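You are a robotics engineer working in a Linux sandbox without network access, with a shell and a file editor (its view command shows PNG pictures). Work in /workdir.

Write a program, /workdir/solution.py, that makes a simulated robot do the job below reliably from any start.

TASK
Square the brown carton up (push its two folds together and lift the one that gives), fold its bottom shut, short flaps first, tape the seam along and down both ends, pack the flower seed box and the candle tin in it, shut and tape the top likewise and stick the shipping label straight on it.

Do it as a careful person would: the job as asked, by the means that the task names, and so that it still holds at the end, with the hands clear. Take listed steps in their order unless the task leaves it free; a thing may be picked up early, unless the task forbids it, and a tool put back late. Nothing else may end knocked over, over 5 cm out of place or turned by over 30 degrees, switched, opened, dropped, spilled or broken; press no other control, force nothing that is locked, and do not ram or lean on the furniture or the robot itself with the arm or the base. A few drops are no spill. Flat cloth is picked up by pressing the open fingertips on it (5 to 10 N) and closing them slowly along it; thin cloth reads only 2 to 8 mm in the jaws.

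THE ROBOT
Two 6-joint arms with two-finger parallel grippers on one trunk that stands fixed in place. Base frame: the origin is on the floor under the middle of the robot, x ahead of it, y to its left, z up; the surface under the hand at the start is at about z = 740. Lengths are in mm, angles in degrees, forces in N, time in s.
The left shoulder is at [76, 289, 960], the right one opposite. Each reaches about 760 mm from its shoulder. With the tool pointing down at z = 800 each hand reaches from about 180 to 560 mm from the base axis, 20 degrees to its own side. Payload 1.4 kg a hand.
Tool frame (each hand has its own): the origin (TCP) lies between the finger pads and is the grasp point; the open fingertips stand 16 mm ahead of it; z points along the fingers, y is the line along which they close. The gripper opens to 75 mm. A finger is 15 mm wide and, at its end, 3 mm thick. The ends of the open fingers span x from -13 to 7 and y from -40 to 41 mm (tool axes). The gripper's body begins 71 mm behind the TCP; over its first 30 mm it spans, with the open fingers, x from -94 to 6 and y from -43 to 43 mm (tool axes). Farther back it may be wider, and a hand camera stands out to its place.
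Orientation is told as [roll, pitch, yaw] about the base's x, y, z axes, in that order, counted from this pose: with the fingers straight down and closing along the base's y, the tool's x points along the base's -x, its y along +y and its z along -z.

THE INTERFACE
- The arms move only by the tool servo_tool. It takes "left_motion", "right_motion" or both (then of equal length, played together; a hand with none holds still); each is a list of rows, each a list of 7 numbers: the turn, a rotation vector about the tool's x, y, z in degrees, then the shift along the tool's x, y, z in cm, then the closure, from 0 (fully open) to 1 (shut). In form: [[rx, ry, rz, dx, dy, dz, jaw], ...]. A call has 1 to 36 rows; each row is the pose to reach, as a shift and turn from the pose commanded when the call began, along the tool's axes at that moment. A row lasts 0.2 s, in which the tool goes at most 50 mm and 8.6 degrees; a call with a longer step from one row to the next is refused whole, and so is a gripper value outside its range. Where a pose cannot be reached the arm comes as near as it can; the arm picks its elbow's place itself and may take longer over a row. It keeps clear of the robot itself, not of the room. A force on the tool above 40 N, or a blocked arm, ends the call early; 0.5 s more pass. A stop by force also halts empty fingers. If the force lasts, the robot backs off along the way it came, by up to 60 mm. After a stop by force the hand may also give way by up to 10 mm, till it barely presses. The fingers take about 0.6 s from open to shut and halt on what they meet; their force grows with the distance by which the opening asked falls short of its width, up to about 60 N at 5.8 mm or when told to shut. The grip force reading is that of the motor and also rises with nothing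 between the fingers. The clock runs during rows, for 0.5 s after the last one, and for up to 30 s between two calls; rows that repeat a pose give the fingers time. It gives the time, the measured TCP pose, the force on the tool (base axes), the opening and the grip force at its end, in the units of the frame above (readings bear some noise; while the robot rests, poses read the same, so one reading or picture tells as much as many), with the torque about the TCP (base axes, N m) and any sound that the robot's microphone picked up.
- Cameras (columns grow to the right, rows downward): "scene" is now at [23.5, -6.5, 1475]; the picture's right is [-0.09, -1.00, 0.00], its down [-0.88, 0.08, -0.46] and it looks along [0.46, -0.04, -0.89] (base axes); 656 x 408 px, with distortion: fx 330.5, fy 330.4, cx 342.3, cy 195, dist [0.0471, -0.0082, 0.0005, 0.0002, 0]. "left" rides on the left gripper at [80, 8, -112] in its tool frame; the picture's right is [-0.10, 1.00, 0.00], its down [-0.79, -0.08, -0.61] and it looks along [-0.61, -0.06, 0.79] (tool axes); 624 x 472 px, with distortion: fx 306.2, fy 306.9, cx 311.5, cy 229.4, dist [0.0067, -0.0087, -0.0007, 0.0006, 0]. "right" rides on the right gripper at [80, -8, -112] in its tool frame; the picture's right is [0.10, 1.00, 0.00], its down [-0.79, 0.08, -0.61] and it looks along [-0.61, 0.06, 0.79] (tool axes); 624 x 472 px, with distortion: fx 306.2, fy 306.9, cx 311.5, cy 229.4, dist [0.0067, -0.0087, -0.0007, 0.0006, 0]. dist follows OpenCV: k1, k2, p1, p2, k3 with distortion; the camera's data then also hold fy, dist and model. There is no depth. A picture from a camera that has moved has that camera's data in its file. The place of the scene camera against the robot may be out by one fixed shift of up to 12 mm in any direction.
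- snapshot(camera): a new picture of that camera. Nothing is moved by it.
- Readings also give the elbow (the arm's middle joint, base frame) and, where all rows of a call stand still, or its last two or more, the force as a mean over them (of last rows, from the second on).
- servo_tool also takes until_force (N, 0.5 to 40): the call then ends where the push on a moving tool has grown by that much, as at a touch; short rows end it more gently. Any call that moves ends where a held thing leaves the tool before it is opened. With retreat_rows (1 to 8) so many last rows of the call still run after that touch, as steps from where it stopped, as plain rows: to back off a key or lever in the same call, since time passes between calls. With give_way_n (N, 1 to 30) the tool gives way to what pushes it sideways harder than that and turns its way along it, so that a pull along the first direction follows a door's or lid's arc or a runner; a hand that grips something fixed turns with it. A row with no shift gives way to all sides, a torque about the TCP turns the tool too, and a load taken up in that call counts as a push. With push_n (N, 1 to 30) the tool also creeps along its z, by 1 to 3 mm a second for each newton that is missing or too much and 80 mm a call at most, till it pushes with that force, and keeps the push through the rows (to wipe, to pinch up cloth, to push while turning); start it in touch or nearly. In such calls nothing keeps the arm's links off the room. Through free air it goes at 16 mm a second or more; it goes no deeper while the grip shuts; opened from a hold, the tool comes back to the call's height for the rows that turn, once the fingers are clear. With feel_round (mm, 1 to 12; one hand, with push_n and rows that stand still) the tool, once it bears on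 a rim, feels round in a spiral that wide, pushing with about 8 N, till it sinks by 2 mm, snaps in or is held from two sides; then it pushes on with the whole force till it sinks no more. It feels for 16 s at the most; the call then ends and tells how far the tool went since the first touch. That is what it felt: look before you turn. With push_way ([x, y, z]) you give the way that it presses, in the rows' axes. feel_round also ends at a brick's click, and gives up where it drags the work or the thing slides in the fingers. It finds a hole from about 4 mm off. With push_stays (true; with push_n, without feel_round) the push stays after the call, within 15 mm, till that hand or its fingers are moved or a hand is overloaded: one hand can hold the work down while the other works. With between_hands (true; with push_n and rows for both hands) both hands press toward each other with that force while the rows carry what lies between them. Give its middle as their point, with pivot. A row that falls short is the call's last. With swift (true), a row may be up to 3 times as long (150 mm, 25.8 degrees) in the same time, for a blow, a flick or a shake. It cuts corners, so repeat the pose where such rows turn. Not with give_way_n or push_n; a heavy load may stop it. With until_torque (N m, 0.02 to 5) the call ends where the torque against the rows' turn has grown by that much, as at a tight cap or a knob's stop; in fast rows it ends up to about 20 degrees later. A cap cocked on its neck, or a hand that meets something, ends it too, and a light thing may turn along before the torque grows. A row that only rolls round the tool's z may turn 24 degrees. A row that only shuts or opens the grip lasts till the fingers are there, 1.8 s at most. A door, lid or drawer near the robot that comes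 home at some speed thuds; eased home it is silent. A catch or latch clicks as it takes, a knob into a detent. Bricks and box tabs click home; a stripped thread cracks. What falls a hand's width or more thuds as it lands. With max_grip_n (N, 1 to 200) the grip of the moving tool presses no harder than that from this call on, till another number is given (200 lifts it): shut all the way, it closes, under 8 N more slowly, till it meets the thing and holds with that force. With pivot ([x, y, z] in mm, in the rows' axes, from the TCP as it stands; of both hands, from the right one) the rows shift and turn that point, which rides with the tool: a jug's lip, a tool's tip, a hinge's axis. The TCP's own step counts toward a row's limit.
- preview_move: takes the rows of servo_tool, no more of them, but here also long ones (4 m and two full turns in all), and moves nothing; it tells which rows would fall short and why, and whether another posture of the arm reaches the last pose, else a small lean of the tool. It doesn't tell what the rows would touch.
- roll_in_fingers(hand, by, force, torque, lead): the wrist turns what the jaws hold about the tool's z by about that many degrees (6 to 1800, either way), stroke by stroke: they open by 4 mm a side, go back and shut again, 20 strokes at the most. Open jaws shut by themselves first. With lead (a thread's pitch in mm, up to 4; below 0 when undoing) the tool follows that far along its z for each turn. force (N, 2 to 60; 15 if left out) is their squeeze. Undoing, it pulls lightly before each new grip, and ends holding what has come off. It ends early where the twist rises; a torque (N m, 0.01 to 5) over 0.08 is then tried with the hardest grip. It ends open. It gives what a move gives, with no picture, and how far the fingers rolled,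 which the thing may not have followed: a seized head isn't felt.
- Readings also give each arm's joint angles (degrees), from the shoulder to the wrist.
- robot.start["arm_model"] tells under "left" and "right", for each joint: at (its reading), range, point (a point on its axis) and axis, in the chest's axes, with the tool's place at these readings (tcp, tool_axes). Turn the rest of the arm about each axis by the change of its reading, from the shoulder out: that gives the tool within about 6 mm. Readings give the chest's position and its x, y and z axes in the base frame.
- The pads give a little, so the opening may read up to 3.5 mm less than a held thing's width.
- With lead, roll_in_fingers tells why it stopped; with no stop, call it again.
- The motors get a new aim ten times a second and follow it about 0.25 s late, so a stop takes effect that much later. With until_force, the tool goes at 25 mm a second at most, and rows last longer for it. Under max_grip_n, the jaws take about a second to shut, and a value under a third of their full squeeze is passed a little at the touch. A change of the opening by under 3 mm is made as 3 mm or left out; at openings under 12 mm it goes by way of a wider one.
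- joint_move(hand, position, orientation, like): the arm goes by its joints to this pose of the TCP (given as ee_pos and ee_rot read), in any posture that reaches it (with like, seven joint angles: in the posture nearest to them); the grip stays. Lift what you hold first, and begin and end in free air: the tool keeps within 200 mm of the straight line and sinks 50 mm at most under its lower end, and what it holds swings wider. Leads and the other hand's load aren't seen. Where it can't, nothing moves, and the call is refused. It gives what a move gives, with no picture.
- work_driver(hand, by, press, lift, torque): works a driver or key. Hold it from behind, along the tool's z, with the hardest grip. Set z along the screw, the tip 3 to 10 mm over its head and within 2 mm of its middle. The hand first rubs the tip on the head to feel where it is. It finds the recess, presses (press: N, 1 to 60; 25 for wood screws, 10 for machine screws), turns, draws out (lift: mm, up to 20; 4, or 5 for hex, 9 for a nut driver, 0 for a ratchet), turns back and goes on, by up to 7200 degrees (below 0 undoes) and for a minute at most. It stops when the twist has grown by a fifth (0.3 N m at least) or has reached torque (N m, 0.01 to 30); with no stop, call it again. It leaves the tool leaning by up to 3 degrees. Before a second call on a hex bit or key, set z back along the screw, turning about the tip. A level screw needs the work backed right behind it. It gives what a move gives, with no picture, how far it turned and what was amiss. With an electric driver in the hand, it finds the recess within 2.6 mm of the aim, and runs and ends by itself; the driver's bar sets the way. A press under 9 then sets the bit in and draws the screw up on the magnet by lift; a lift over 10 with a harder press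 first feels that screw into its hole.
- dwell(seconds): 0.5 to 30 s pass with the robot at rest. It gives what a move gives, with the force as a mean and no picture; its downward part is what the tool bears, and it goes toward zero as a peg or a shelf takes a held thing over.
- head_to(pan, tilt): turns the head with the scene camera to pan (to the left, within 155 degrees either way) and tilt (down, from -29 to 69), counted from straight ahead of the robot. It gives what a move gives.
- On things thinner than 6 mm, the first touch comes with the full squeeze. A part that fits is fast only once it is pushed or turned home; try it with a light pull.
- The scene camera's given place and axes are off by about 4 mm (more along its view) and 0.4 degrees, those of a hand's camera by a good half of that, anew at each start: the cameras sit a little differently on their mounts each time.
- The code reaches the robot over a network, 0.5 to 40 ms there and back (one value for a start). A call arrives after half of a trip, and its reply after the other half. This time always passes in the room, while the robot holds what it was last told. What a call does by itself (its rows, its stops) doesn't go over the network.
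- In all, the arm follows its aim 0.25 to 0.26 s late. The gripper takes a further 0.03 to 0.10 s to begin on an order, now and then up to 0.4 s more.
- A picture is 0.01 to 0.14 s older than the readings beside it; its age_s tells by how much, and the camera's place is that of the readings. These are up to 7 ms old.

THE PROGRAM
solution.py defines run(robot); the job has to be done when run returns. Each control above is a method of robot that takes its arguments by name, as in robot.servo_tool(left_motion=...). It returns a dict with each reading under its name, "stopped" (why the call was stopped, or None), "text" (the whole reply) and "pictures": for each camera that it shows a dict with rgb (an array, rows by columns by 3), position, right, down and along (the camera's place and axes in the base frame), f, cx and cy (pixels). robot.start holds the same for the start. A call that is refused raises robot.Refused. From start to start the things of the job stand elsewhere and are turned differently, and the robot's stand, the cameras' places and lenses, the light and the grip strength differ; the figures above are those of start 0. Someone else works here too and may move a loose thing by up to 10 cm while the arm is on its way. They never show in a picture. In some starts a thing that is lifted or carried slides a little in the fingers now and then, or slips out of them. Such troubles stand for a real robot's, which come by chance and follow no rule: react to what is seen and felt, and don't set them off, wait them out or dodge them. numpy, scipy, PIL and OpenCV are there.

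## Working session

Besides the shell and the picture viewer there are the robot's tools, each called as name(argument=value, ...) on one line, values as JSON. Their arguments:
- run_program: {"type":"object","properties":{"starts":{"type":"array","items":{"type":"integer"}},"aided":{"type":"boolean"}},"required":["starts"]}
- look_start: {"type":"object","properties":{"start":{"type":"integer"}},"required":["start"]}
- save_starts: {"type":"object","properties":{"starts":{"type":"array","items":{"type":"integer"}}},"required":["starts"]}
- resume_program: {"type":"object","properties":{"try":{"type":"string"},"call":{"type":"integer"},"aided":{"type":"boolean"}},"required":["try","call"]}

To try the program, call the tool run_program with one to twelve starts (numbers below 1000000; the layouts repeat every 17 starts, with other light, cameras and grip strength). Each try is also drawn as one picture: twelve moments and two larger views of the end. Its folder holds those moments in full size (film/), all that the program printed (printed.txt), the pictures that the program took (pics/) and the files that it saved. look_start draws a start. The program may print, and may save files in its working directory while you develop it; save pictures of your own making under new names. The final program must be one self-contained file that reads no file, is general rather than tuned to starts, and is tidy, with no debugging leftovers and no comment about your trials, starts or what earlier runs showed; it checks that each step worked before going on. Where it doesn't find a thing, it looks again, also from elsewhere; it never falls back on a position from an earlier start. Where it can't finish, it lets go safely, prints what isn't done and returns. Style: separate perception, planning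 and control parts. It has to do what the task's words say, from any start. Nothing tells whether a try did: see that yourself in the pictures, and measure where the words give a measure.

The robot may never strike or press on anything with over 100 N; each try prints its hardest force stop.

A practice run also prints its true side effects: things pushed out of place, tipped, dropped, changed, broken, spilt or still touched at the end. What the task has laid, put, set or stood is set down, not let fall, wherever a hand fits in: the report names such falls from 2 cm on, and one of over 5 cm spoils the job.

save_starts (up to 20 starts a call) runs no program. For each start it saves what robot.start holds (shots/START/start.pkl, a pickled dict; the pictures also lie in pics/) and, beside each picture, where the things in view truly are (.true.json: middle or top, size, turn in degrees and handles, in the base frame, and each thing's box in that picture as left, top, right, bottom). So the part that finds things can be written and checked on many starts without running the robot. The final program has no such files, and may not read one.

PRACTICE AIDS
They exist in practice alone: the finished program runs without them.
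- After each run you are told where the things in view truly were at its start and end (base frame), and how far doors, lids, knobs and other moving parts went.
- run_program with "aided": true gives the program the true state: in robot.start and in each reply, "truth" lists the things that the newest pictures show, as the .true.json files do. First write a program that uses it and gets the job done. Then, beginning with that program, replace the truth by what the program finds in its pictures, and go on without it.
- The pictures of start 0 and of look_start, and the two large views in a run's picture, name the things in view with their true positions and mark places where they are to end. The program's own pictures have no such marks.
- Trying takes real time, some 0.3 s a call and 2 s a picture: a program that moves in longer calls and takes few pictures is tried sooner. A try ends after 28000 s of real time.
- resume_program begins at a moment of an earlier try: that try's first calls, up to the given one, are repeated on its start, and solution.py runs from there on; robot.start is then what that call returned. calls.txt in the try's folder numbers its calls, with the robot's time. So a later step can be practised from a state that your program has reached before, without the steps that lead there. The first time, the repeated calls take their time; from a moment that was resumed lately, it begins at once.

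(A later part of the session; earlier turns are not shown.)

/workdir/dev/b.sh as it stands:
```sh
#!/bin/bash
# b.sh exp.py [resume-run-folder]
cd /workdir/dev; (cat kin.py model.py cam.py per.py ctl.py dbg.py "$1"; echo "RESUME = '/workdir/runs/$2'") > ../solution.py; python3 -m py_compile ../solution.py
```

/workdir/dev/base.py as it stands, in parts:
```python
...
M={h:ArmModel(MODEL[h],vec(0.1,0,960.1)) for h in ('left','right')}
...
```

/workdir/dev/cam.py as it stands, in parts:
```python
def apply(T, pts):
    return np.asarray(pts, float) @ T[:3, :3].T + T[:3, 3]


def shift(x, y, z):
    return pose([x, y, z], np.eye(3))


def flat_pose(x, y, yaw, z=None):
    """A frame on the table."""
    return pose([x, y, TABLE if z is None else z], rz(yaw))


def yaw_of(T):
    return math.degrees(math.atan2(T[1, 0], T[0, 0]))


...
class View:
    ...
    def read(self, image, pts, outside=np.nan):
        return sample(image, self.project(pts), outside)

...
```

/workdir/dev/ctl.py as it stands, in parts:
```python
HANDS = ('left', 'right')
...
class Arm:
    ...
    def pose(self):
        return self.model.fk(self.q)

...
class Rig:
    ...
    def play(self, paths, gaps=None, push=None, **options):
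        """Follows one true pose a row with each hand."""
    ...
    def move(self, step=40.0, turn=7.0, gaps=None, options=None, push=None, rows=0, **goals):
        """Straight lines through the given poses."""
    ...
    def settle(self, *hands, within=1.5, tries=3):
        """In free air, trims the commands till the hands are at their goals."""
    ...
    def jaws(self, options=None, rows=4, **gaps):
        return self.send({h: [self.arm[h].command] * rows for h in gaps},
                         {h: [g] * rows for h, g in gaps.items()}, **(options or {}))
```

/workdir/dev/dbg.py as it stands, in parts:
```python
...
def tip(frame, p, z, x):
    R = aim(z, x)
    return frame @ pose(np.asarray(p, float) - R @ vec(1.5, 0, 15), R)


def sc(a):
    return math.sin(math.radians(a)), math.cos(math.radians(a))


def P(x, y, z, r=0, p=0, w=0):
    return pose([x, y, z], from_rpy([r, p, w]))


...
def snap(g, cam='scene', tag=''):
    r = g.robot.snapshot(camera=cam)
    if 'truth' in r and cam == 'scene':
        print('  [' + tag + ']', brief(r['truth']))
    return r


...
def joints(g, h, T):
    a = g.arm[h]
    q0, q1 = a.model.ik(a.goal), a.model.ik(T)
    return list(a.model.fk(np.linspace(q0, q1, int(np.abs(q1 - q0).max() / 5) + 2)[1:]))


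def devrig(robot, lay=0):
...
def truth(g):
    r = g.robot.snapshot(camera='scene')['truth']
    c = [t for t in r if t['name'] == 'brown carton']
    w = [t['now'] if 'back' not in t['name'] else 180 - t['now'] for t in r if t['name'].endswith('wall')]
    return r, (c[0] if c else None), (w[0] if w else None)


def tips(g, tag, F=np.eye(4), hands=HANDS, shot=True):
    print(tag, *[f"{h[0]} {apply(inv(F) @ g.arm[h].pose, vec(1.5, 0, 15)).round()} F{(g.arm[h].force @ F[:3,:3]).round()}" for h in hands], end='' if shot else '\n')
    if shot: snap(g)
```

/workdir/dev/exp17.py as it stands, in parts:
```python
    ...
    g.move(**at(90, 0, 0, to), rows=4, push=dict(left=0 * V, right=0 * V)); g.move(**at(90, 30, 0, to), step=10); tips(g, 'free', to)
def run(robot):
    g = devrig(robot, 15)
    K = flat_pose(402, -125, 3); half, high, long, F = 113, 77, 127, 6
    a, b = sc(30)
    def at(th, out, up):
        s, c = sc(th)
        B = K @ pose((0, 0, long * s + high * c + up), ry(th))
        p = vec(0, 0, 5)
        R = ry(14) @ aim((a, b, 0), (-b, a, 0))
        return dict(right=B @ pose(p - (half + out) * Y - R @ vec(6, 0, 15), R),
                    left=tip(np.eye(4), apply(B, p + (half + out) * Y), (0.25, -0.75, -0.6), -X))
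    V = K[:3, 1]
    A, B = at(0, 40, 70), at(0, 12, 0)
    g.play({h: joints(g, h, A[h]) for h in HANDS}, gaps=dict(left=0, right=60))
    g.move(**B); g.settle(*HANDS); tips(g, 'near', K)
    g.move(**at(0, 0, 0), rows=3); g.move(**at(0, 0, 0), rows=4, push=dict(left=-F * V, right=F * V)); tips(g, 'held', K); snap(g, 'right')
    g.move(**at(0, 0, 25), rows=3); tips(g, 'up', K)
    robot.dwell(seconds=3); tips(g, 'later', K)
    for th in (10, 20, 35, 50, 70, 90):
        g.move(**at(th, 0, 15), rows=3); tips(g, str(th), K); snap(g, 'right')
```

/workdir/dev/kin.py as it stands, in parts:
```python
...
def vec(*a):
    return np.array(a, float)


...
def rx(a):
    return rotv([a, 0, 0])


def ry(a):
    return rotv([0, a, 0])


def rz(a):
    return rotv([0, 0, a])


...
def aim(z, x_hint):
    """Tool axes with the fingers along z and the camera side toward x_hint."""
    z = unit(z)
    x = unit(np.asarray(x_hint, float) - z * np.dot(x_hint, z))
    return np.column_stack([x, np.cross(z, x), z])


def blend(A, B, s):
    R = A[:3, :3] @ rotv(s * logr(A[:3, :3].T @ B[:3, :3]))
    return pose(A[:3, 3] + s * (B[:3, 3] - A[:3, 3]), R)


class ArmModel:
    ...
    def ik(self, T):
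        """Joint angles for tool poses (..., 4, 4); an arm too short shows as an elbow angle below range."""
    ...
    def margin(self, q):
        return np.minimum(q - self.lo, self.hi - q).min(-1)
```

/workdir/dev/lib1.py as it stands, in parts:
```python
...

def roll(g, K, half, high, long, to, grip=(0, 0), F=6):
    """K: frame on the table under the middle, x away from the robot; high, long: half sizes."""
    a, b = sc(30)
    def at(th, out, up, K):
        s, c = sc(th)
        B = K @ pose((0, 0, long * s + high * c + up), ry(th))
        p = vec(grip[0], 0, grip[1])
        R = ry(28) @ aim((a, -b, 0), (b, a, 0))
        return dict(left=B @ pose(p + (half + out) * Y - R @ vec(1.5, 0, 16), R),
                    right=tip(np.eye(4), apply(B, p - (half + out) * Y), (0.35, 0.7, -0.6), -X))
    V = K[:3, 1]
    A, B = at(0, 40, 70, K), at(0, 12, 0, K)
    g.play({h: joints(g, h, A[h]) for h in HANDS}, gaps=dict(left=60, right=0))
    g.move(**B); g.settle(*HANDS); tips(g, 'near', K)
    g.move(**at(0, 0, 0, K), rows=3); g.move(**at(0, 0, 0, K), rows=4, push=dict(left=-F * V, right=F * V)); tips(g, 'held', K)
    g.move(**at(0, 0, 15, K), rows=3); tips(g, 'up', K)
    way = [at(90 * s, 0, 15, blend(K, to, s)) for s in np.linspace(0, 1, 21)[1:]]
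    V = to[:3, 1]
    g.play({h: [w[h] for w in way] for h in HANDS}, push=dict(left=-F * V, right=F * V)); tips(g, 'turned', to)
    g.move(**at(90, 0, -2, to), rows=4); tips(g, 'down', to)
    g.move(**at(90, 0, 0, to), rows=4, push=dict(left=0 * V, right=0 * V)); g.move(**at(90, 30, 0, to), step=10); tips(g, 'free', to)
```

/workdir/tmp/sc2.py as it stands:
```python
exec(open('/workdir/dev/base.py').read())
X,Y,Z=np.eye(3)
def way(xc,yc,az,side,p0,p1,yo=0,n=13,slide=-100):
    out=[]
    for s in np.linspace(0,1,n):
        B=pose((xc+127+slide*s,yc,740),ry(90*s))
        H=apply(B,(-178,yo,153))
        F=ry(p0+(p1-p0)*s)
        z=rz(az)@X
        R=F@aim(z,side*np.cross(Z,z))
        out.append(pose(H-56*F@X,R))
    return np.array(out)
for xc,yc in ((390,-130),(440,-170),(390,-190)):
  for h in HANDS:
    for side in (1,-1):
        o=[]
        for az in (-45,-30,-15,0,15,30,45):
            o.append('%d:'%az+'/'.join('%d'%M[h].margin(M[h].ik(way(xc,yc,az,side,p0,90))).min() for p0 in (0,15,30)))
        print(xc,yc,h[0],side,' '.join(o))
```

```bash
cd /workdir; python3 - <<'E'
exec(open('tmp/sc2.py').read().split('for xc')[0])
np.set_printoptions(precision=0)
for h,side,az in (('right',1,15),('right',-1,0),('right',1,40),('left',-1,-45)):
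    w=way(420,-150,az,side,25,85,n=5,slide=-230)
    print(h,side,az)
    for T,q in zip(w,M[h].ik(w)): print('  ',T[:3,3],q)
print('tool-down height limit / pitch limit')
for r in (200,250,300,350,400,450,500):
    o=[]
    for z in (800,850,900,950,1000,1050,1100):
        ps=np.arange(-30,170,2.)
        q=M['right'].ik(np.array([pose((60+r,-300,z),ry(p)@aim(X,-Z)) for p in ps]))
        ok=ps[M['right'].margin(q)>4]
        o.append(f'{ok.min():4.0f}..{ok.max():3.0f}' if len(ok) else '    -    ')
    print(r,' '.join(o))
E
```

```text
right 1 15
   [ 318. -150.  917.] [ 28. -27. 178. -36. 100. 102.]
   [ 341. -150.  985.] [ 21. -34. 149.  13.  91. 103.]
   [ 382. -150. 1020.] [ 15. -16. 122.  36.  84. 103.]
   [ 429. -150. 1016.] [ 11.   5.  98.  54.  79. 101.]
   [ 465. -150.  974.] [  9.  26.  78.  68.  76. 100.]
right -1 0
   [ 318. -150.  917.] [ 61.  -5. 156. -17. 142. -53.]
   [ 341. -150.  985.] [ 52. -13. 132.  25. 127. -51.]
   [ 382. -150. 1020.] [ 41.  -2. 106.  48. 112. -55.]
   [ 429. -150. 1016.] [ 32.  16.  81.  66. 100. -60.]
   [ 465. -150.  974.] [ 26.  38.  56.  82.  92. -64.]
right 1 40
   [ 318. -150.  917.] [  3.  -2. 175. -59.  53.  92.]
   [ 341. -150.  985.] [  3. -22. 152.  -1.  52.  92.]
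   [ 382. -150. 1020.] [  2.  -9. 127.  26.  51.  92.]
   [ 429. -150. 1016.] [  2.   9. 105.  45.  51.  92.]
   [ 465. -150.  974.] [ 1. 27. 88. 59. 50. 92.]
left -1 -45
   [ 318. -150.  917.] [ 59.  29. 133. -55. 101. 112.]
   [ 341. -150.  985.] [ 55.  16. 121. -20.  92. 122.]
   [ 382. -150. 1020.] [ 48.  19. 102.   5.  80. 128.]
   [ 429. -150. 1016.] [ 42.  30.  82.  23.  68. 132.]
   [ 465. -150.  974.] [ 37.  45.  65.  36.  58. 135.]
tool-down height limit / pitch limit
200   56..144   46..136   32..124   22..110   16.. 94    8.. 80    0.. 66
250   46..134   40..126   30..118   18..106    6.. 94   -6.. 80  -18.. 68
300   34..124   30..118   24..110   14..100    4.. 90   -8.. 80  -20.. 70
350   24..116   16..110   10..104    4.. 96   -6.. 86  -18.. 78  -26.. 68
400   20..106   14..102    6.. 96    0.. 90   -8.. 82  -16.. 74  -24.. 64
450   14.. 96   10.. 94    4.. 88   -2.. 82  -10.. 76  -16.. 68  -24.. 60
500   10.. 86    6.. 82    0.. 78   -6.. 74  -12.. 68  -18.. 60  -24.. 52
```

```bash
cd /workdir/dev; python3 - <<'E'
s=open('lib1.py').read()
s=s[:s.index('def roll(')]
s+='''def stand_up(g, K, hinge, pivot, to, p0=25, p1=85):
    """K: frame on the table under the middle of the lying carton; hinge, pivot: (x, z) in it. to: frame under the middle when standing."""
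    R0_ = aim(X, -Y)
    def at(F, s, depth=52, lift=0):
        B = F @ pose((pivot, 0, 0), ry(90 * s))
        H = apply(B, (hinge[0] - pivot, 0, hinge[1]))
        R = F[:3, :3] @ ry(p0 + (p1 - p0) * s)
        return pose(H - depth * R @ X + lift * Z, R @ R0_)
    def flat(depth, lift=0): return K @ pose((hinge[0] - depth, 0, hinge[1] + lift), ry(p0) @ R0_)
    g.play(dict(right=joints(g, 'right', flat(100, 80))), gaps=dict(right=45))
    g.move(right=flat(100, 6)); g.settle('right'); snap(g, 'right')
    g.move(right=[flat(55, 6), at(K, 0)], step=15); snap(g, 'right')
    g.jaws(right=0, rows=7, options=dict(max_grip_n=15)); tips(g, 'pinched', K, ['right']); print(g.right.width, g.right.grip); snap(g, 'right')
    end = to @ shift(-pivot - hinge[1] / 2, 0, 0)
    for s0 in (0, 0.25, 0.5, 0.75):
        g.play(dict(right=[at(blend(K, end, s), s) for s in np.linspace(s0, s0 + 0.25, 6)[1:]])); tips(g, 'roll', K, ['right'])
'''
open('lib1.py','w').write(s)
open('exp18.py','w').write(s+'''
def run(robot):
    g = devrig(robot, 15)
    stand_up(g, flat_pose(402, -125, 3), (-51, 155), 127, flat_pose(390, -140, 0))
    snap(g, 'right')
    T = g.right.goal
    c = vec(390, -140, 0)
    for a0 in (0, 30, 60):
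        g.play(dict(right=[pose(c + (a / 90) * vec(20, 0, 0), rz(-a)) @ shift(*-c) @ T for a in np.linspace(a0, a0 + 30, 7)[1:]])); tips(g, 'yaw', np.eye(4), ['right']); print(g.right.q)
    g.jaws(right=30); g.move(right=shift(-10, 0, 50) @ g.right.goal); tips(g, 'off', hands=[])
''')
E
./b.sh exp18.py 026_start15
```

```text
(no output)
```

resume_program(try="runs/026_start15", call=38, aided=true)

```text
start 15: the program ran to its end; ended at 84 s after 27 calls; force stops 0; side effects: none; picture: runs/029_start15/film.png
truly, at the start (base frame, mm): brown carton middle [369.0, -47.0, 742.0], turned -66.0 degrees; flower seed box middle [374.0, 279.0, 760.0], turned -20.0 degrees; brown carton inside top [329.0, -65.0, 818.0], turned -66.0 degrees; candle tin middle [447.0, 159.0, 761.0], turned -176.0 degrees; shipping label middle [537.0, 191.0, 815.0], turned -100.0 degrees; brown carton left bottom flap middle [277.0, -50.0, 748.0], turned to 0.0 degrees (shut 90.0, open 0.0); brown carton front bottom flap middle [288.0, -84.0, 742.0], turned to 0.0 degrees (shut 90.0, open 0.0); brown carton left wall middle [355.0, -15.0, 748.0], turned to 2.0 degrees (shut 90.0, open 0.0); brown carton left top flap middle [432.0, 20.0, 748.0], turned to 0.0 degrees (shut 90.0, open 0.0); brown carton back bottom flap middle [350.0, -220.0, 751.0], turned to 0.0 degrees (shut 90.0, open 0.0); brown carton front top flap middle [450.0, -10.0, 742.0], turned to 0.0 degrees (shut 90.0, open 0.0); brown carton back wall middle [431.0, -183.0, 751.0], turned to 178.0 degrees (shut 90.0, open 0.0); brown carton back top flap middle [512.0, -147.0, 751.0], turned to 0.0 degrees (shut 90.0, open 0.0); spare tape roll middle [385.0, 405.0, 764.0], turned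 -90.0 degrees; label feeder middle [563.0, 186.0, 777.0], turned -100.0 degrees; spare printer roll middle [605.0, 375.0, 780.0], turned -90.0 degrees
truly, at the end (base frame, mm): brown carton middle [408.0, -55.0, 866.0], turned -179.0 degrees; flower seed box middle [374.0, 279.0, 760.0], turned -20.0 degrees; brown carton inside top [410.0, -132.0, 911.0], turned -179.0 degrees; candle tin middle [447.0, 159.0, 761.0], turned -176.0 degrees; shipping label middle [537.0, 191.0, 815.0], turned -100.0 degrees; brown carton back bottom flap middle [405.0, -208.0, 955.0], turned to 1.2 degrees (shut 90.0, open 0.0); brown carton back wall middle [405.0, -209.0, 866.0], turned to 92.7 degrees (shut 90.0, open 0.0); brown carton right bottom flap middle [294.0, -135.0, 951.0], turned to -0.0 degrees (shut 90.0, open 0.0); brown carton left bottom flap middle [518.0, -129.0, 951.0], turned to 0.0 degrees (shut 90.0, open 0.0); brown carton front bottom flap middle [408.0, -55.0, 955.0], turned to 0.1 degrees (shut 90.0, open 0.0); brown carton right wall middle [294.0, -135.0, 866.0], turned to 87.3 degrees (shut 90.0, open 0.0); brown carton left wall middle [518.0, -129.0, 866.0], turned to 87.3 degrees (shut 90.0, open 0.0); label feeder middle [563.0, 186.0, 777.0], turned -100.0 degrees; brown carton back top flap middle [405.0, -209.0, 778.0], turned to -0.0 degrees (shut 90.0, open 0.0); brown carton front top flap middle [408.0, -56.0, 778.0], turned to 1.2 degrees (shut 90.0, open 0.0); brown carton right top flap middle [294.0, -135.0, 782.0], turned to -0.0 degrees (shut 90.0, open 0.0)
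truly, parts that move: brown carton left bottom flap turns from 90 (shut) to 0 (open) degrees: 0 at the start, 0 to 0 on the way, 0 at the end; brown carton front bottom flap turns from 90 (shut) to 0 (open) degrees: 0 at the start, 0 to 0.1 on the way, 0.1 at the end; brown carton left wall turns from 90 (shut) to 0 (open) degrees: 2 at the start, 2 to 89.3 on the way, 87.3 at the end; brown carton left top flap turns from 90 (shut) to 0 (open) degrees: 0 at the start, 0 to 0 on the way, 0 at the end; brown carton back bottom flap turns from 90 (shut) to 0 (open) degrees: 0 at the start, -9.3 to 6.5 on the way, 1.2 at the end; brown carton front top flap turns from 90 (shut) to 0 (open) degrees: 0 at the start, 0 to 4.3 on the way, 1.2 at the end; brown carton back wall turns from 90 (shut) to 0 (open) degrees: 178 at the start, 90.7 to 178 on the way, 92.7 at the end; brown carton back top flap turns from 90 (shut) to 0 (open) degrees: 0 at the start, 0 to 0 on the way, -0 at the end
pinched r [-83.   6. 186.] F[-1.  2. -1.]  [] BB=-9 FT=4 Lw=87 carton [402, -119, 753] y-89 t7;
5.0 15.8
roll r [-59.   2. 249.] F[-1. -1. -0.]  [] BB=-6 Lw=86 carton [356, -120, 797] y-91 t28;
roll r [-16.  -0. 279.] F[-0. -1. -0.]  [] BB=-4 Lw=86 carton [330, -116, 834] y-91 t49;
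roll r [ 36.  -6. 278.] F[-1. -1.  1.]  [] BB=-4 Lw=85 carton [343, -115, 850] y-93 t62;
roll r [ 84. -13. 247.] F[-2. -1.  0.]  [] BB=6 Lw=84 carton [341, -116, 866] y-92 t85;
yaw r [ 465. -173.  973.] F[-1.  0.  5.]  [] BB=6 Lw=86 carton [330, -93, 866] y-118 t90;
[ 22.3  40.4  47.7  86.5  92.4 -39. ]
yaw r [ 443. -203.  973.] F[ 1. -0.  4.]  [] BB=5 Lw=87 carton [361, -71, 866] y-148 t90;
[ 17.5  37.3  52.9  86.9  93.9 -13.7]
yaw r [ 414. -209.  974.] F[3. 1. 8.]  [] BB=3 Lw=87 carton [408, -55, 866] y-179 t90;
[14.4 31.3 62.3 85.5 93.3 13.5]
UNREACHABLE right [16.8 30.6 55.2 95.3 98.5 14.8]
off  [] Lw=87 carton [408, -55, 866] y-179 t90;
```

```bash
cd /workdir/dev
cat >> lib1.py <<'E'
def flap_way(K, hinge, inward, R, angles, r0=68, r1=55, off=7):
    out = []
    for a in angles:
        s, c = sc(a)
        r = r0 + (r1 - r0) * min(1, max(a, 0) / 70)
        p = np.asarray(hinge, float) + r * (s * inward + c * Z) + off * (s * Z - c * inward)
        out.append(K @ pose(p - R @ vec(1.5, 0, 15), R))
    return out
E
cat lib1.py > exp19.py; cat >> exp19.py <<'E'
def run(robot):
    g = devrig(robot, 15)
    K = flat_pose(406, -132, 1.5)
    R = ry(62) @ aim(X, -Z)
    for hinge, inward in (((-110, 0, 174), X), ((110, 0, 174), -X)):
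        start = flap_way(K, hinge, inward, R, [-15])[0]
        g.move(right=[shift(0, 0, 1025 - g.right.goal[2, 3]) @ pose(g.right.goal[:3, 3], R), shift(0, 0, 1020 - start[2, 3]) @ start, start], gaps=dict(right=0)); g.settle('right')
        for a0, a1 in ((-10, 20), (25, 45), (50, 90), (95, 125)):
            g.play(dict(right=flap_way(K, hinge, inward, R, range(a0, a1 + 1, 5)))); tips(g, str(a1), K, ['right'])
        robot.dwell(seconds=5)
        g.move(right=shift(0, 0, 130) @ g.right.goal, step=20); tips(g, 'up', K, [])
    g.move(right=P(300, -380, 1000, 0, -20, 0)); tips(g, 'away', K, [])
E
./b.sh exp19.py 029_start15; tail -3 ../runs/029_start15/calls.txt
```

```text
63 82.7 s servo_tool
64 83.5 s servo_tool
65 83.5 s snapshot
```

resume_program(try="runs/029_start15", call=63, aided=true)

```text
start 15: the program ran to its end; ended at 123 s after 29 calls; force stops 0; side effects: none; picture: runs/030_start15/film.png
truly, at the start (base frame, mm): brown carton middle [369.0, -47.0, 742.0], turned -66.0 degrees; flower seed box middle [374.0, 279.0, 760.0], turned -20.0 degrees; brown carton inside top [329.0, -65.0, 818.0], turned -66.0 degrees; candle tin middle [447.0, 159.0, 761.0], turned -176.0 degrees; shipping label middle [537.0, 191.0, 815.0], turned -100.0 degrees; brown carton left bottom flap middle [277.0, -50.0, 748.0], turned to 0.0 degrees (shut 90.0, open 0.0); brown carton front bottom flap middle [288.0, -84.0, 742.0], turned to 0.0 degrees (shut 90.0, open 0.0); brown carton left wall middle [355.0, -15.0, 748.0], turned to 2.0 degrees (shut 90.0, open 0.0); brown carton left top flap middle [432.0, 20.0, 748.0], turned to 0.0 degrees (shut 90.0, open 0.0); brown carton back bottom flap middle [350.0, -220.0, 751.0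], turned to 0.0 degrees (shut 90.0, open 0.0); brown carton front top flap middle [450.0, -10.0, 742.0], turned to 0.0 degrees (shut 90.0, open 0.0); brown carton back wall middle [431.0, -183.0, 751.0], turned to 178.0 degrees (shut 90.0, open 0.0); brown carton back top flap middle [512.0, -147.0, 751.0], turned to 0.0 degrees (shut 90.0, open 0.0); spare tape roll middle [385.0, 405.0, 764.0], turned -90.0 degrees; label feeder middle [563.0, 186.0, 777.0], turned -100.0 degrees; spare printer roll middle [605.0, 375.0, 780.0], turned -90.0 degrees
truly, at the end (base frame, mm): brown carton middle [403.0, -54.0, 866.0], turned -178.0 degrees; flower seed box middle [374.0, 279.0, 760.0], turned -20.0 degrees; brown carton inside top [406.0, -131.0, 911.0], turned -178.0 degrees; candle tin middle [447.0, 159.0, 761.0], turned -176.0 degrees; shipping label middle [537.0, 191.0, 815.0], turned -100.0 degrees; brown carton front bottom flap middle [403.0, -55.0, 955.0], turned to 0.1 degrees (shut 90.0, open 0.0); brown carton back bottom flap middle [407.0, -207.0, 955.0], turned to 1.2 degrees (shut 90.0, open 0.0); label feeder middle [563.0, 186.0, 777.0], turned -100.0 degrees; brown carton front top flap middle [403.0, -55.0, 778.0], turned to 1.5 degrees (shut 90.0, open 0.0); brown carton back wall middle [407.0, -208.0, 866.0], turned to 90.5 degrees (shut 90.0, open 0.0); brown carton right bottom flap middle [293.0, -135.0, 951.0], turned to -0.5 degrees (shut 90.0, open 0.0); brown carton right wall middle [294.0, -135.0, 866.0], turned to 89.5 degrees (shut 90.0, open 0.0); brown carton left wall middle [517.0, -128.0, 866.0], turned to 89.5 degrees (shut 90.0, open 0.0); brown carton left bottom flap middle [517.0, -128.0, 951.0], turned to 0.0 degrees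 (shut 90.0, open 0.0); spare tape roll middle [385.0, 405.0, 764.0], turned -90.0 degrees; brown carton back top flap middle [407.0, -208.0, 778.0], turned to 0.0 degrees (shut 90.0, open 0.0)
truly, parts that move: brown carton left bottom flap turns from 90 (shut) to 0 (open) degrees: 0 at the start, 0 to 0 on the way, 0 at the end; brown carton front bottom flap turns from 90 (shut) to 0 (open) degrees: 0 at the start, 0 to 0.1 on the way, 0.1 at the end; brown carton left wall turns from 90 (shut) to 0 (open) degrees: 2 at the start, 2 to 89.6 on the way, 89.5 at the end; brown carton left top flap turns from 90 (shut) to 0 (open) degrees: 0 at the start, 0 to 0 on the way, 0 at the end; brown carton back bottom flap turns from 90 (shut) to 0 (open) degrees: 0 at the start, -9.3 to 6.5 on the way, 1.2 at the end; brown carton front top flap turns from 90 (shut) to 0 (open) degrees: 0 at the start, 0 to 1.5 on the way, 1.5 at the end; brown carton back wall turns from 90 (shut) to 0 (open) degrees: 178 at the start, 90.4 to 178 on the way, 90.5 at the end; brown carton back top flap turns from 90 (shut) to 0 (open) degrees: 0 at the start, 0 to 0 on the way, 0 at the end
20 r [-95.   4. 249.] F[-1. -0.  1.]  [] Lw=87 RB=2 carton [408, -55, 866] y-179 t90;
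45 r [-73.   4. 230.] F[1. 1. 2.]  [] Lw=90 carton [408, -55, 866] y-179 t90;
90 r [-56.   5. 191.] F[-1.  1.  1.]  [] Lw=90 carton [408, -55, 866] y-179 t90;
125 r [-52.   8. 170.] F[ 1. -1.  8.]  [] Lw=90 carton [407, -55, 866] y-179 t90;
up  [] Lw=90 carton [403, -54, 866] y-178 t90;
20 r [ 95.   4. 243.] F[3. 1. 0.]  [] Lw=90 carton [403, -54, 866] y-178 t90;
45 r [ 72.   4. 230.] F[1. 1. 0.]  [] Lw=90 carton [403, -54, 866] y-178 t90;
90 r [ 54.   5. 189.] F[1. 0. 1.]  [] Lw=90 carton [403, -54, 866] y-178 t90;
125 r [ 59.   5. 157.] F[-1.  0.  0.]  [] Lw=90 carton [403, -54, 866] y-178 t90;
up  [] Lw=90 carton [403, -54, 866] y-178 t90;
away  [] Lw=90 carton [403, -54, 866] y-178 t90;
```

```bash
cd /workdir/dev; sed -i 's/r0=68, r1=55, off=7/r0=54, r1=48, off=7/' lib1.py exp19.py; ./b.sh exp19.py 029_start15
```

```text
(no output)
```

resume_program(try="runs/029_start15", call=63, aided=true)

```text
start 15: the program ran to its end; ended at 123 s after 29 calls; force stops 0; side effects: none; picture: runs/031_start15/film.png
truly, at the start (base frame, mm): brown carton middle [369.0, -47.0, 742.0], turned -66.0 degrees; flower seed box middle [374.0, 279.0, 760.0], turned -20.0 degrees; brown carton inside top [329.0, -65.0, 818.0], turned -66.0 degrees; candle tin middle [447.0, 159.0, 761.0], turned -176.0 degrees; shipping label middle [537.0, 191.0, 815.0], turned -100.0 degrees; brown carton left bottom flap middle [277.0, -50.0, 748.0], turned to 0.0 degrees (shut 90.0, open 0.0); brown carton front bottom flap middle [288.0, -84.0, 742.0], turned to 0.0 degrees (shut 90.0, open 0.0); brown carton left wall middle [355.0, -15.0, 748.0], turned to 2.0 degrees (shut 90.0, open 0.0); brown carton left top flap middle [432.0, 20.0, 748.0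], turned to 0.0 degrees (shut 90.0, open 0.0); brown carton back bottom flap middle [350.0, -220.0, 751.0], turned to 0.0 degrees (shut 90.0, open 0.0); brown carton front top flap middle [450.0, -10.0, 742.0], turned to 0.0 degrees (shut 90.0, open 0.0); brown carton back wall middle [431.0, -183.0, 751.0], turned to 178.0 degrees (shut 90.0, open 0.0); brown carton back top flap middle [512.0, -147.0, 751.0], turned to 0.0 degrees (shut 90.0, open 0.0); spare tape roll middle [385.0, 405.0, 764.0], turned -90.0 degrees; label feeder middle [563.0, 186.0, 777.0], turned -100.0 degrees; spare printer roll middle [605.0, 375.0, 780.0], turned -90.0 degrees
truly, at the end (base frame, mm): brown carton middle [483.0, -54.0, 866.0], turned -179.0 degrees; flower seed box middle [374.0, 279.0, 760.0], turned -20.0 degrees; brown carton inside top [484.0, -131.0, 911.0], turned -179.0 degrees; candle tin middle [447.0, 159.0, 761.0], turned -176.0 degrees; shipping label middle [537.0, 191.0, 815.0], turned -100.0 degrees; brown carton front bottom flap middle [483.0, -54.0, 955.0], turned to 0.1 degrees (shut 90.0, open 0.0); label feeder middle [563.0, 186.0, 777.0], turned -100.0 degrees; brown carton front top flap middle [483.0, -55.0, 778.0], turned to 1.3 degrees (shut 90.0, open 0.0); brown carton back bottom flap middle [473.0, -206.0, 955.0], turned to 1.2 degrees (shut 90.0, open 0.0); brown carton right bottom flap middle [367.0, -132.0, 951.0], turned to 1.1 degrees (shut 90.0, open 0.0); brown carton right wall middle [366.0, -132.0, 866.0], turned to 85.7 degrees (shut 90.0, open 0.0); brown carton back wall middle [473.0, -207.0, 866.0], turned to 94.3 degrees (shut 90.0, open 0.0); brown carton right top flap middle [366.0, -132.0, 782.0], turned to -0.0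 degrees (shut 90.0, open 0.0); spare tape roll middle [385.0, 405.0, 764.0], turned -90.0 degrees; brown carton left wall middle [590.0, -130.0, 866.0], turned to 85.7 degrees (shut 90.0, open 0.0); brown carton left bottom flap middle [590.0, -130.0, 951.0], turned to 0.0 degrees (shut 90.0, open 0.0)
truly, parts that move: brown carton left bottom flap turns from 90 (shut) to 0 (open) degrees: 0 at the start, 0 to 0 on the way, 0 at the end; brown carton front bottom flap turns from 90 (shut) to 0 (open) degrees: 0 at the start, 0 to 0.1 on the way, 0.1 at the end; brown carton left wall turns from 90 (shut) to 0 (open) degrees: 2 at the start, 2 to 87.3 on the way, 85.7 at the end; brown carton left top flap turns from 90 (shut) to 0 (open) degrees: 0 at the start, 0 to 0 on the way, 0 at the end; brown carton back bottom flap turns from 90 (shut) to 0 (open) degrees: 0 at the start, 0 to 1.2 on the way, 1.2 at the end; brown carton front top flap turns from 90 (shut) to 0 (open) degrees: 0 at the start, 0 to 1.3 on the way, 1.3 at the end; brown carton back wall turns from 90 (shut) to 0 (open) degrees: 178 at the start, 92.7 to 178 on the way, 94.3 at the end; brown carton back top flap turns from 90 (shut) to 0 (open) degrees: 0 at the start, 0 to 0 on the way, 0 at the end
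20 r [-100.    5.  237.] F[-1. -0. -0.]  [] Lw=87 carton [420, -55, 866] y-179 t90;
45 r [-79.   6. 228.] F[-0.  1.  1.]  [] Lw=86 RB=2 carton [443, -55, 866] y-179 t90;
90 r [-64.   5. 191.] F[-0.  1.  1.]  [] Lw=86 RB=2 carton [471, -54, 866] y-180 t90;
125 r [-67.   5. 163.] F[ 1. -0.  0.]  [] Lw=86 carton [483, -54, 866] y-179 t90;
up  [] Lw=86 carton [483, -54, 866] y-179 t90;
20 r [ 98.   4. 232.] F[3. 0. 0.]  [] Lw=86 carton [483, -54, 866] y-179 t90;
45 r [ 79.   4. 222.] F[1. 1. 0.]  [] Lw=86 carton [483, -54, 866] y-179 t90;
90 r [ 61.   4. 188.] F[1. 0. 1.]  [] Lw=86 carton [483, -54, 866] y-179 t90;
125 r [ 65.   5. 161.] F[-0.  0.  0.]  [] Lw=86 carton [483, -54, 866] y-179 t90;
up  [] Lw=86 carton [483, -54, 866] y-179 t90;
away  [] Lw=86 carton [483, -54, 866] y-179 t90;
```

```bash
cd /workdir/dev; tail -27 ../runs/029_start15/calls.txt | tr '\n' ';' | sed 's/servo_tool/sv/g; s/snapshot/SN/g'; python3 - <<'E'
s=open('lib1.py').read()
s=s[:s.index('def flap_way(')]
s+='''def standing(g):
    """Frame on the table under the middle, x along the seam."""
    r, c, a = truth(g)
    K = flat_pose(*c['centre'][:2], c['yaw'])
    inside = [t for t in r if t['name'] == 'brown carton inside'] or None
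    w = [t['centre'] for t in r if t['name'].endswith('back wall')]
    K = K @ shift(0, 76.5, 0) if not w else flat_pose(*((np.array(w[0]) + c['centre'])[:2] / 2), c['yaw'])
    return K
def fold_at(K, h, half, top, a, r, x=0, off=7):
    s, c = sc(a)
    side = 1 if h == 'left' else -1
    p = (x, side * (half - r * s + off * c), top + r * c + off * s)
    e = np.interp(a, (60, 120), (40, 62))
    return tip(K, p, (0.35, -side * sc(e)[1], -sc(e)[0]), -X)
def fold(g, K, half, top, angles, r=(54, 48), tag=''):
    g.play({h: [fold_at(K, h, half, top, a, np.interp(a, (0, 70), r)) for a in angles] for h in HANDS})
    tips(g, f'{tag}{angles[-1]}', K)
'''
open('lib1.py','w').write(s)
open('exp20.py','w').write(s+'''
def run(robot):
    g = devrig(robot, 15)
    g.move(right=shift(5, 0, -3) @ g.right.goal)
    g.jaws(right=25); T = g.right.goal; g.move(right=pose(T[:3, 3] + vec(-10, 0, 50), ry(-12) @ T[:3, :3]))
    K = standing(g) @ pose((0, 0, 0), rz(90)); print(K[:3, 3], yaw_of(K))
    A = {h: shift(0, 0, 50) @ fold_at(K, h, 110, 174, -30, 60) for h in HANDS}
    g.play({h: joints(g, h, A[h]) for h in HANDS}, gaps=dict(left=0, right=0))
    g.move(**{h: fold_at(K, h, 110, 174, -12, 54) for h in HANDS}); g.settle(*HANDS)
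    for a0, a1 in ((-10, 15), (20, 30), (35, 50), (55, 90), (95, 120)):
        fold(g, K, 110, 174, range(a0, a1 + 1, 5))
    robot.dwell(seconds=5)
    g.move(**A, step=20); tips(g, 'up', K, [])
''')
E
./b.sh exp20.py 029_start15
```

```text
39 60.8 s sv;40 61.9 s sv;41 62.7 s sv;42 62.7 s SN;43 64.2 s sv;44 64.3 s SN;45 68.8 s sv;46 68.9 s SN;47 68.9 s SN;48 70.5 s sv;49 70.5 s SN;50 72.6 s sv;51 72.6 s SN;52 74.2 s sv;53 74.2 s SN;54 75.7 s sv;55 75.8 s SN;56 75.8 s SN;57 77.6 s sv;58 77.6 s SN;59 79.3 s sv;60 79.4 s SN;61 81.1 s sv;62 81.2 s SN;63 82.7 s sv;64 83.5 s sv;65 83.5 s SN;
```

resume_program(try="runs/029_start15", call=55, aided=true)

```text
start 15: the program ran to its end; ended at 103 s after 21 calls; force stops 0; side effects: none; picture: runs/032_start15/film.png
truly, at the start (base frame, mm): brown carton middle [369.0, -47.0, 742.0], turned -66.0 degrees; flower seed box middle [374.0, 279.0, 760.0], turned -20.0 degrees; brown carton inside top [329.0, -65.0, 818.0], turned -66.0 degrees; candle tin middle [447.0, 159.0, 761.0], turned -176.0 degrees; shipping label middle [537.0, 191.0, 815.0], turned -100.0 degrees; brown carton left bottom flap middle [277.0, -50.0, 748.0], turned to 0.0 degrees (shut 90.0, open 0.0); brown carton front bottom flap middle [288.0, -84.0, 742.0], turned to 0.0 degrees (shut 90.0, open 0.0); brown carton left wall middle [355.0, -15.0, 748.0], turned to 2.0 degrees (shut 90.0, open 0.0); brown carton left top flap middle [432.0, 20.0, 748.0], turned to 0.0 degrees (shut 90.0, open 0.0); brown carton back bottom flap middle [350.0, -220.0, 751.0], turned to 0.0 degrees (shut 90.0, open 0.0); brown carton front top flap middle [450.0, -10.0, 742.0], turned to 0.0 degrees (shut 90.0, open 0.0);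 brown carton back wall middle [431.0, -183.0, 751.0], turned to 178.0 degrees (shut 90.0, open 0.0); brown carton back top flap middle [512.0, -147.0, 751.0], turned to 0.0 degrees (shut 90.0, open 0.0); spare tape roll middle [385.0, 405.0, 764.0], turned -90.0 degrees; label feeder middle [563.0, 186.0, 777.0], turned -100.0 degrees; spare printer roll middle [605.0, 375.0, 780.0], turned -90.0 degrees
truly, at the end (base frame, mm): brown carton middle [374.0, -189.0, 866.0], turned -27.0 degrees; flower seed box middle [374.0, 279.0, 760.0], turned -20.0 degrees; brown carton inside top [409.0, -121.0, 911.0], turned -27.0 degrees; candle tin middle [447.0, 159.0, 761.0], turned -176.0 degrees; shipping label middle [537.0, 191.0, 815.0], turned -100.0 degrees; brown carton front bottom flap middle [374.0, -189.0, 955.0], turned to -0.6 degrees (shut 90.0, open 0.0); brown carton left bottom flap middle [337.0, -93.0, 951.0], turned to 1.2 degrees (shut 90.0, open 0.0); brown carton back bottom flap middle [498.0, -98.0, 955.0], turned to -1.2 degrees (shut 90.0, open 0.0); brown carton right bottom flap middle [533.0, -194.0, 951.0], turned to 3.0 degrees (shut 90.0, open 0.0); brown carton left wall middle [337.0, -92.0, 866.0], turned to 62.7 degrees (shut 90.0, open 0.0); brown carton back wall middle [497.0, -99.0, 866.0], turned to 117.3 degrees (shut 90.0, open 0.0); brown carton right wall middle [535.0, -196.0, 866.0], turned to 62.7 degrees (shut 90.0, open 0.0); brown carton front top flap middle [374.0, -189.0, 778.0], turned to 0.2 degrees (shut 90.0, open 0.0); brown carton left top flap middle [337.0, -92.0, 782.0], turned to 0.0 degrees (shut 90.0, open 0.0); brown carton back top flap middle [497.0, -98.0, 778.0], turned to -0.3 degrees (shut 90.0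, open 0.0); brown carton right top flap middle [534.0, -196.0, 782.0], turned to 0.0 degrees (shut 90.0, open 0.0)
truly, parts that move: brown carton left bottom flap turns from 90 (shut) to 0 (open) degrees: 0 at the start, 0 to 8.3 on the way, 1.2 at the end; brown carton front bottom flap turns from 90 (shut) to 0 (open) degrees: 0 at the start, -1.6 to 0.1 on the way, -0.6 at the end; brown carton left wall turns from 90 (shut) to 0 (open) degrees: 2 at the start, 2 to 89.3 on the way, 62.7 at the end; brown carton left top flap turns from 90 (shut) to 0 (open) degrees: 0 at the start, 0 to 0 on the way, 0 at the end; brown carton back bottom flap turns from 90 (shut) to 0 (open) degrees: 0 at the start, -9.3 to 6.9 on the way, -1.2 at the end; brown carton front top flap turns from 90 (shut) to 0 (open) degrees: 0 at the start, 0 to 1.4 on the way, 0.2 at the end; brown carton back wall turns from 90 (shut) to 0 (open) degrees: 178 at the start, 90.7 to 178 on the way, 117.3 at the end; brown carton back top flap turns from 90 (shut) to 0 (open) degrees: 0 at the start, -0.5 to 0 on the way, -0.3 at the end
[ 396.  -125.5  740. ] -2.0000000000000027
15 l [  3. 110. 222.] F[-0.  4.  1.] r [   1. -105.  233.] F[ 1. -3.  1.]  [] LB=8 Lw=84 RB=10 carton [320, -116, 866] y-92 t90;
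30 l [  5.  96. 217.] F[-0.  1.  1.] r [  1. -92. 228.] F[ 1. -2. -0.]  [] BB=-2 FB=-2 LB=4 Lw=55 RB=6 carton [340, -118, 866] y-67 t90;
50 l [  2.  80. 207.] F[-2.  1.  1.] r [  1. -75. 220.] F[ 1. -2. -0.]  [] BB=-2 LB=4 Lw=41 RB=5 carton [321, -111, 866] y-54 t90;
90 l [  2.  61. 181.] F[-1.  1.  0.] r [ -3. -59. 189.] F[ 1. -1.  1.]  [] Lw=40 RB=3 carton [344, -155, 866] y-28 t90;
120 l [  7.  57. 176.] F[-2.  1.  2.] r [ -3. -58. 163.] F[ 0. -0.  0.]  [] Lw=40 RB=3 carton [352, -162, 866] y-25 t90;
up  [] Lw=63 RB=3 carton [374, -189, 866] y-27 t90;
```

```bash
cd /workdir/dev
cat lib1.py > exp21.py; cat >> exp21.py <<'E'
def run(robot):
    g = devrig(robot, 15)
    g.move(left=P(300, 200, 950))
    sign = 1
    for name, z, x, gap in (('straight', (0.05, 0, -1), -X, 0), ('x20', (0.15, 0.36, -1), -X, 0), ('x45', (0.25, 1, -1), -X, 0), ('flat25', (0.47, 0, -1), -X, 0), ('flat45', (1, 0, -1), -X, 0),
                            ('bulge25', (0.2, 0.47, -1), Y, 0), ('open flat40', (0.84, 0, -1), -X, 60), ('open bulge25', (0.2, 0.47, -1), Y, 60), ('open straight', (0.05, 0, -1), -X, 60)):
        c0 = np.array(truth(g)[1]['centre'])
        def T(dy, h): return tip(np.eye(4), (c0[0], c0[1] - 60 + dy, 740 + h), z, x)
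        g.move(right=T(0, 40), gaps=dict(right=gap)); g.move(right=T(0, 16)); g.move(right=T(0, 9), rows=4, push=dict(right=-5 * Z))
        p0 = g.right.pose[:3, 3]; f0 = g.right.force
        g.move(right=T(sign * 40, 9), rows=6)
        print(name, 'tip', g.right.pose[:3, 3] - p0, 'F', f0, g.right.force, 'carton', np.array(truth(g)[1]['centre']) - c0)
        g.move(right=T(sign * 35, 40), push=dict(right=0 * Z))
        sign = -sign
E
./b.sh exp21.py 026_start15
```

```text
(no output)
```

resume_program(try="runs/026_start15", call=12, aided=true)

```text
start 15: the program ran to its end; ended at 79 s after 64 calls; force stops 0; side effects: none; picture: runs/033_start15/film.png
truly, at the start (base frame, mm): brown carton middle [369.0, -47.0, 742.0], turned -66.0 degrees; flower seed box middle [374.0, 279.0, 760.0], turned -20.0 degrees; brown carton inside top [329.0, -65.0, 818.0], turned -66.0 degrees; candle tin middle [447.0, 159.0, 761.0], turned -176.0 degrees; shipping label middle [537.0, 191.0, 815.0], turned -100.0 degrees; brown carton left bottom flap middle [277.0, -50.0, 748.0], turned to 0.0 degrees (shut 90.0, open 0.0); brown carton front bottom flap middle [288.0, -84.0, 742.0], turned to 0.0 degrees (shut 90.0, open 0.0); brown carton left wall middle [355.0, -15.0, 748.0], turned to 2.0 degrees (shut 90.0, open 0.0); brown carton left top flap middle [432.0, 20.0, 748.0], turned to 0.0 degrees (shut 90.0, open 0.0); brown carton back bottom flap middle [350.0, -220.0, 751.0], turned to 0.0 degrees (shut 90.0, open 0.0); brown carton front top flap middle [450.0, -10.0, 742.0], turned to 0.0 degrees (shut 90.0, open 0.0); brown carton back wall middle [431.0, -183.0, 751.0], turned to 178.0 degrees (shut 90.0, open 0.0); brown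 carton back top flap middle [512.0, -147.0, 751.0], turned to 0.0 degrees (shut 90.0, open 0.0); spare tape roll middle [385.0, 405.0, 764.0], turned -90.0 degrees; label feeder middle [563.0, 186.0, 777.0], turned -100.0 degrees; spare printer roll middle [605.0, 375.0, 780.0], turned -90.0 degrees
truly, at the end (base frame, mm): brown carton middle [426.0, -129.0, 742.0], turned -86.0 degrees; flower seed box middle [374.0, 279.0, 760.0], turned -20.0 degrees; brown carton inside top [381.0, -133.0, 818.0], turned -86.0 degrees; candle tin middle [447.0, 159.0, 761.0], turned -176.0 degrees; shipping label middle [537.0, 191.0, 815.0], turned -100.0 degrees; brown carton left wall middle [423.0, -94.0, 748.0], turned to 2.0 degrees (shut 90.0, open 0.0); brown carton back wall middle [437.0, -279.0, 751.0], turned to 178.0 degrees (shut 90.0, open 0.0); brown carton front bottom flap middle [337.0, -136.0, 742.0], turned to 0.0 degrees (shut 90.0, open 0.0); brown carton front top flap middle [514.0, -122.0, 742.0], turned to 0.0 degrees (shut 90.0, open 0.0); brown carton left bottom flap middle [338.0, -101.0, 748.0], turned to 0.0 degrees (shut 90.0, open 0.0); brown carton left top flap middle [508.0, -88.0, 748.0], turned to 0.0 degrees (shut 90.0, open 0.0); brown carton back bottom flap middle [349.0, -285.0, 751.0], turned to 0.0 degrees (shut 90.0, open 0.0); brown carton back top flap middle [526.0, -272.0, 751.0], turned to 0.0 degrees (shut 90.0, open 0.0); leaflet middle [709.0, -204.0, 873.0], turned -88.0 degrees; spare tape roll middle [385.0, 405.0, 764.0], turned -90.0 degrees; label feeder middle [563.0, 186.0, 777.0], turned -100.0 degrees
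truly, parts that move: brown carton left bottom flap turns from 90 (shut) to 0 (open) degrees: 0 at the start, 0 to 0 on the way, 0 at the end; brown carton front bottom flap turns from 90 (shut) to 0 (open) degrees: 0 at the start, 0 to 0 on the way, 0 at the end; brown carton left wall turns from 90 (shut) to 0 (open) degrees: 2 at the start, 2 to 2 on the way, 2 at the end; brown carton left top flap turns from 90 (shut) to 0 (open) degrees: 0 at the start, 0 to 0 on the way, 0 at the end; brown carton back bottom flap turns from 90 (shut) to 0 (open) degrees: 0 at the start, 0 to 0 on the way, 0 at the end; brown carton front top flap turns from 90 (shut) to 0 (open) degrees: 0 at the start, 0 to 0 on the way, 0 at the end; brown carton back wall turns from 90 (shut) to 0 (open) degrees: 178 at the start, 178 to 178 on the way, 178 at the end; brown carton back top flap turns from 90 (shut) to 0 (open) degrees: 0 at the start, 0 to 0 on the way, 0 at the end
straight tip [ 0.8 25.1  0.5] F [0.1 0.2 6.7] [-1.  -3.5  4.2] carton [ 2. 18.  0.]
x20 tip [ -0.4 -29.3  -0.1] F [-0.4 -1.2  7.8] [0.7 2.1 2.6] carton [ -2. -24.   0.]
x45 tip [ 6.  34.7  0.6] F [-1.2 -0.9  7.3] [-0.6 -3.3  6.8] carton [ 7. 33.  0.]
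flat25 tip [  4.3 -26.6   0.4] F [-2.5  0.1  8. ] [0.4 2.2 3.9] carton [  3. -21.   0.]
flat45 tip [ 0.2 40.7 -0.2] F [-0.1  0.6  6.2] [-1.6 -0.9  5.1] carton [0. 0. 0.]
bulge25 tip [  2.7 -33.5  -0.3] F [-1.9 -0.5  8.5] [-0.4  1.3  3.6] carton [  3. -30.   0.]
open flat40 tip [ 8.4 30.7  0.3] F [-4.   0.2 11.4] [-1.  -4.1  6.2] carton [10. 25.  0.]
open bulge25 tip [  0.2 -28.   -0.1] F [-1.3 -3.  11.2] [-1.   2.1  5.8] carton [ -1. -22.   0.]
open straight tip [ 0.8 30.1  1.5] F [ 0.6 -1.3  6.5] [-0.4 -2.4  5.4] carton [ 1. 24.  0.]
```

```bash
cd /workdir/dev
python3 - <<'E'
s=open('lib1.py').read()
s=s[:s.index('def fold_at(')]
s+='''def fold_at(K, h, half, top, a, r, x=-8, gap=40, off=4):
    s, c = sc(a)
    side = 1 if h == 'left' else -1
    p = vec(x, side * (half - r * s + off * c), top + r * c + off * s)
    R = rx(-side * np.interp(a, (0, 90), (12, 25))) @ ry(78) @ aim(X, -Z)
    return K @ pose(p - R @ vec(1.5, side * gap / 2, 15.5), R)
def fold(g, K, half, top, angles, r=(50, 50), tag=''):
    g.play({h: [fold_at(K, h, half, top, a, np.interp(a, (0, 70), r)) for a in angles] for h in HANDS})
    print(tag, angles[-1], *[f"{h[0]} {(g.arm[h].pose[:3, 3] - g.arm[h].goal[:3, 3]).round()} F{g.arm[h].force.round()}" for h in HANDS], end=''); snap(g)
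'''
open('lib1.py','w').write(s)
open('exp20.py','w').write(s+'''
def run(robot):
    g = devrig(robot, 15)
    K = flat_pose(396, -125.5, -2)
    A = {h: shift(0, 0, 45) @ fold_at(K, h, 110, 174, -15, 52) for h in HANDS}
    g.play({h: joints(g, h, A[h]) for h in HANDS}, gaps=dict(left=40, right=40))
    g.move(**{h: fold_at(K, h, 110, 174, -12, 51) for h in HANDS}); g.settle(*HANDS)
    for a0, a1 in ((-10, 15), (20, 30), (35, 50), (55, 75), (80, 110)):
        fold(g, K, 110, 174, range(a0, a1 + 1, 5))
    robot.dwell(seconds=10)
    g.move(**A, step=20); tips(g, 'up', K, [])
''')
E
./b.sh exp20.py 032_start15; tail -21 ../runs/032_start15/calls.txt | tr '\n' ';' | sed 's/servo_tool/sv/g; s/snapshot/SN/g'
```

```text
56 76.5 s sv;57 78.1 s sv;58 79.0 s sv;59 79.0 s SN;60 84.8 s sv;61 85.8 s sv;62 86.5 s sv;63 87.2 s sv;64 89.0 s sv;65 89.0 s SN;66 90.2 s sv;67 90.2 s SN;68 91.6 s sv;69 91.6 s SN;70 93.8 s sv;71 93.8 s SN;72 95.6 s sv;73 95.6 s SN;74 101.1 s dwell;75 103.3 s sv;76 103.3 s SN;
```

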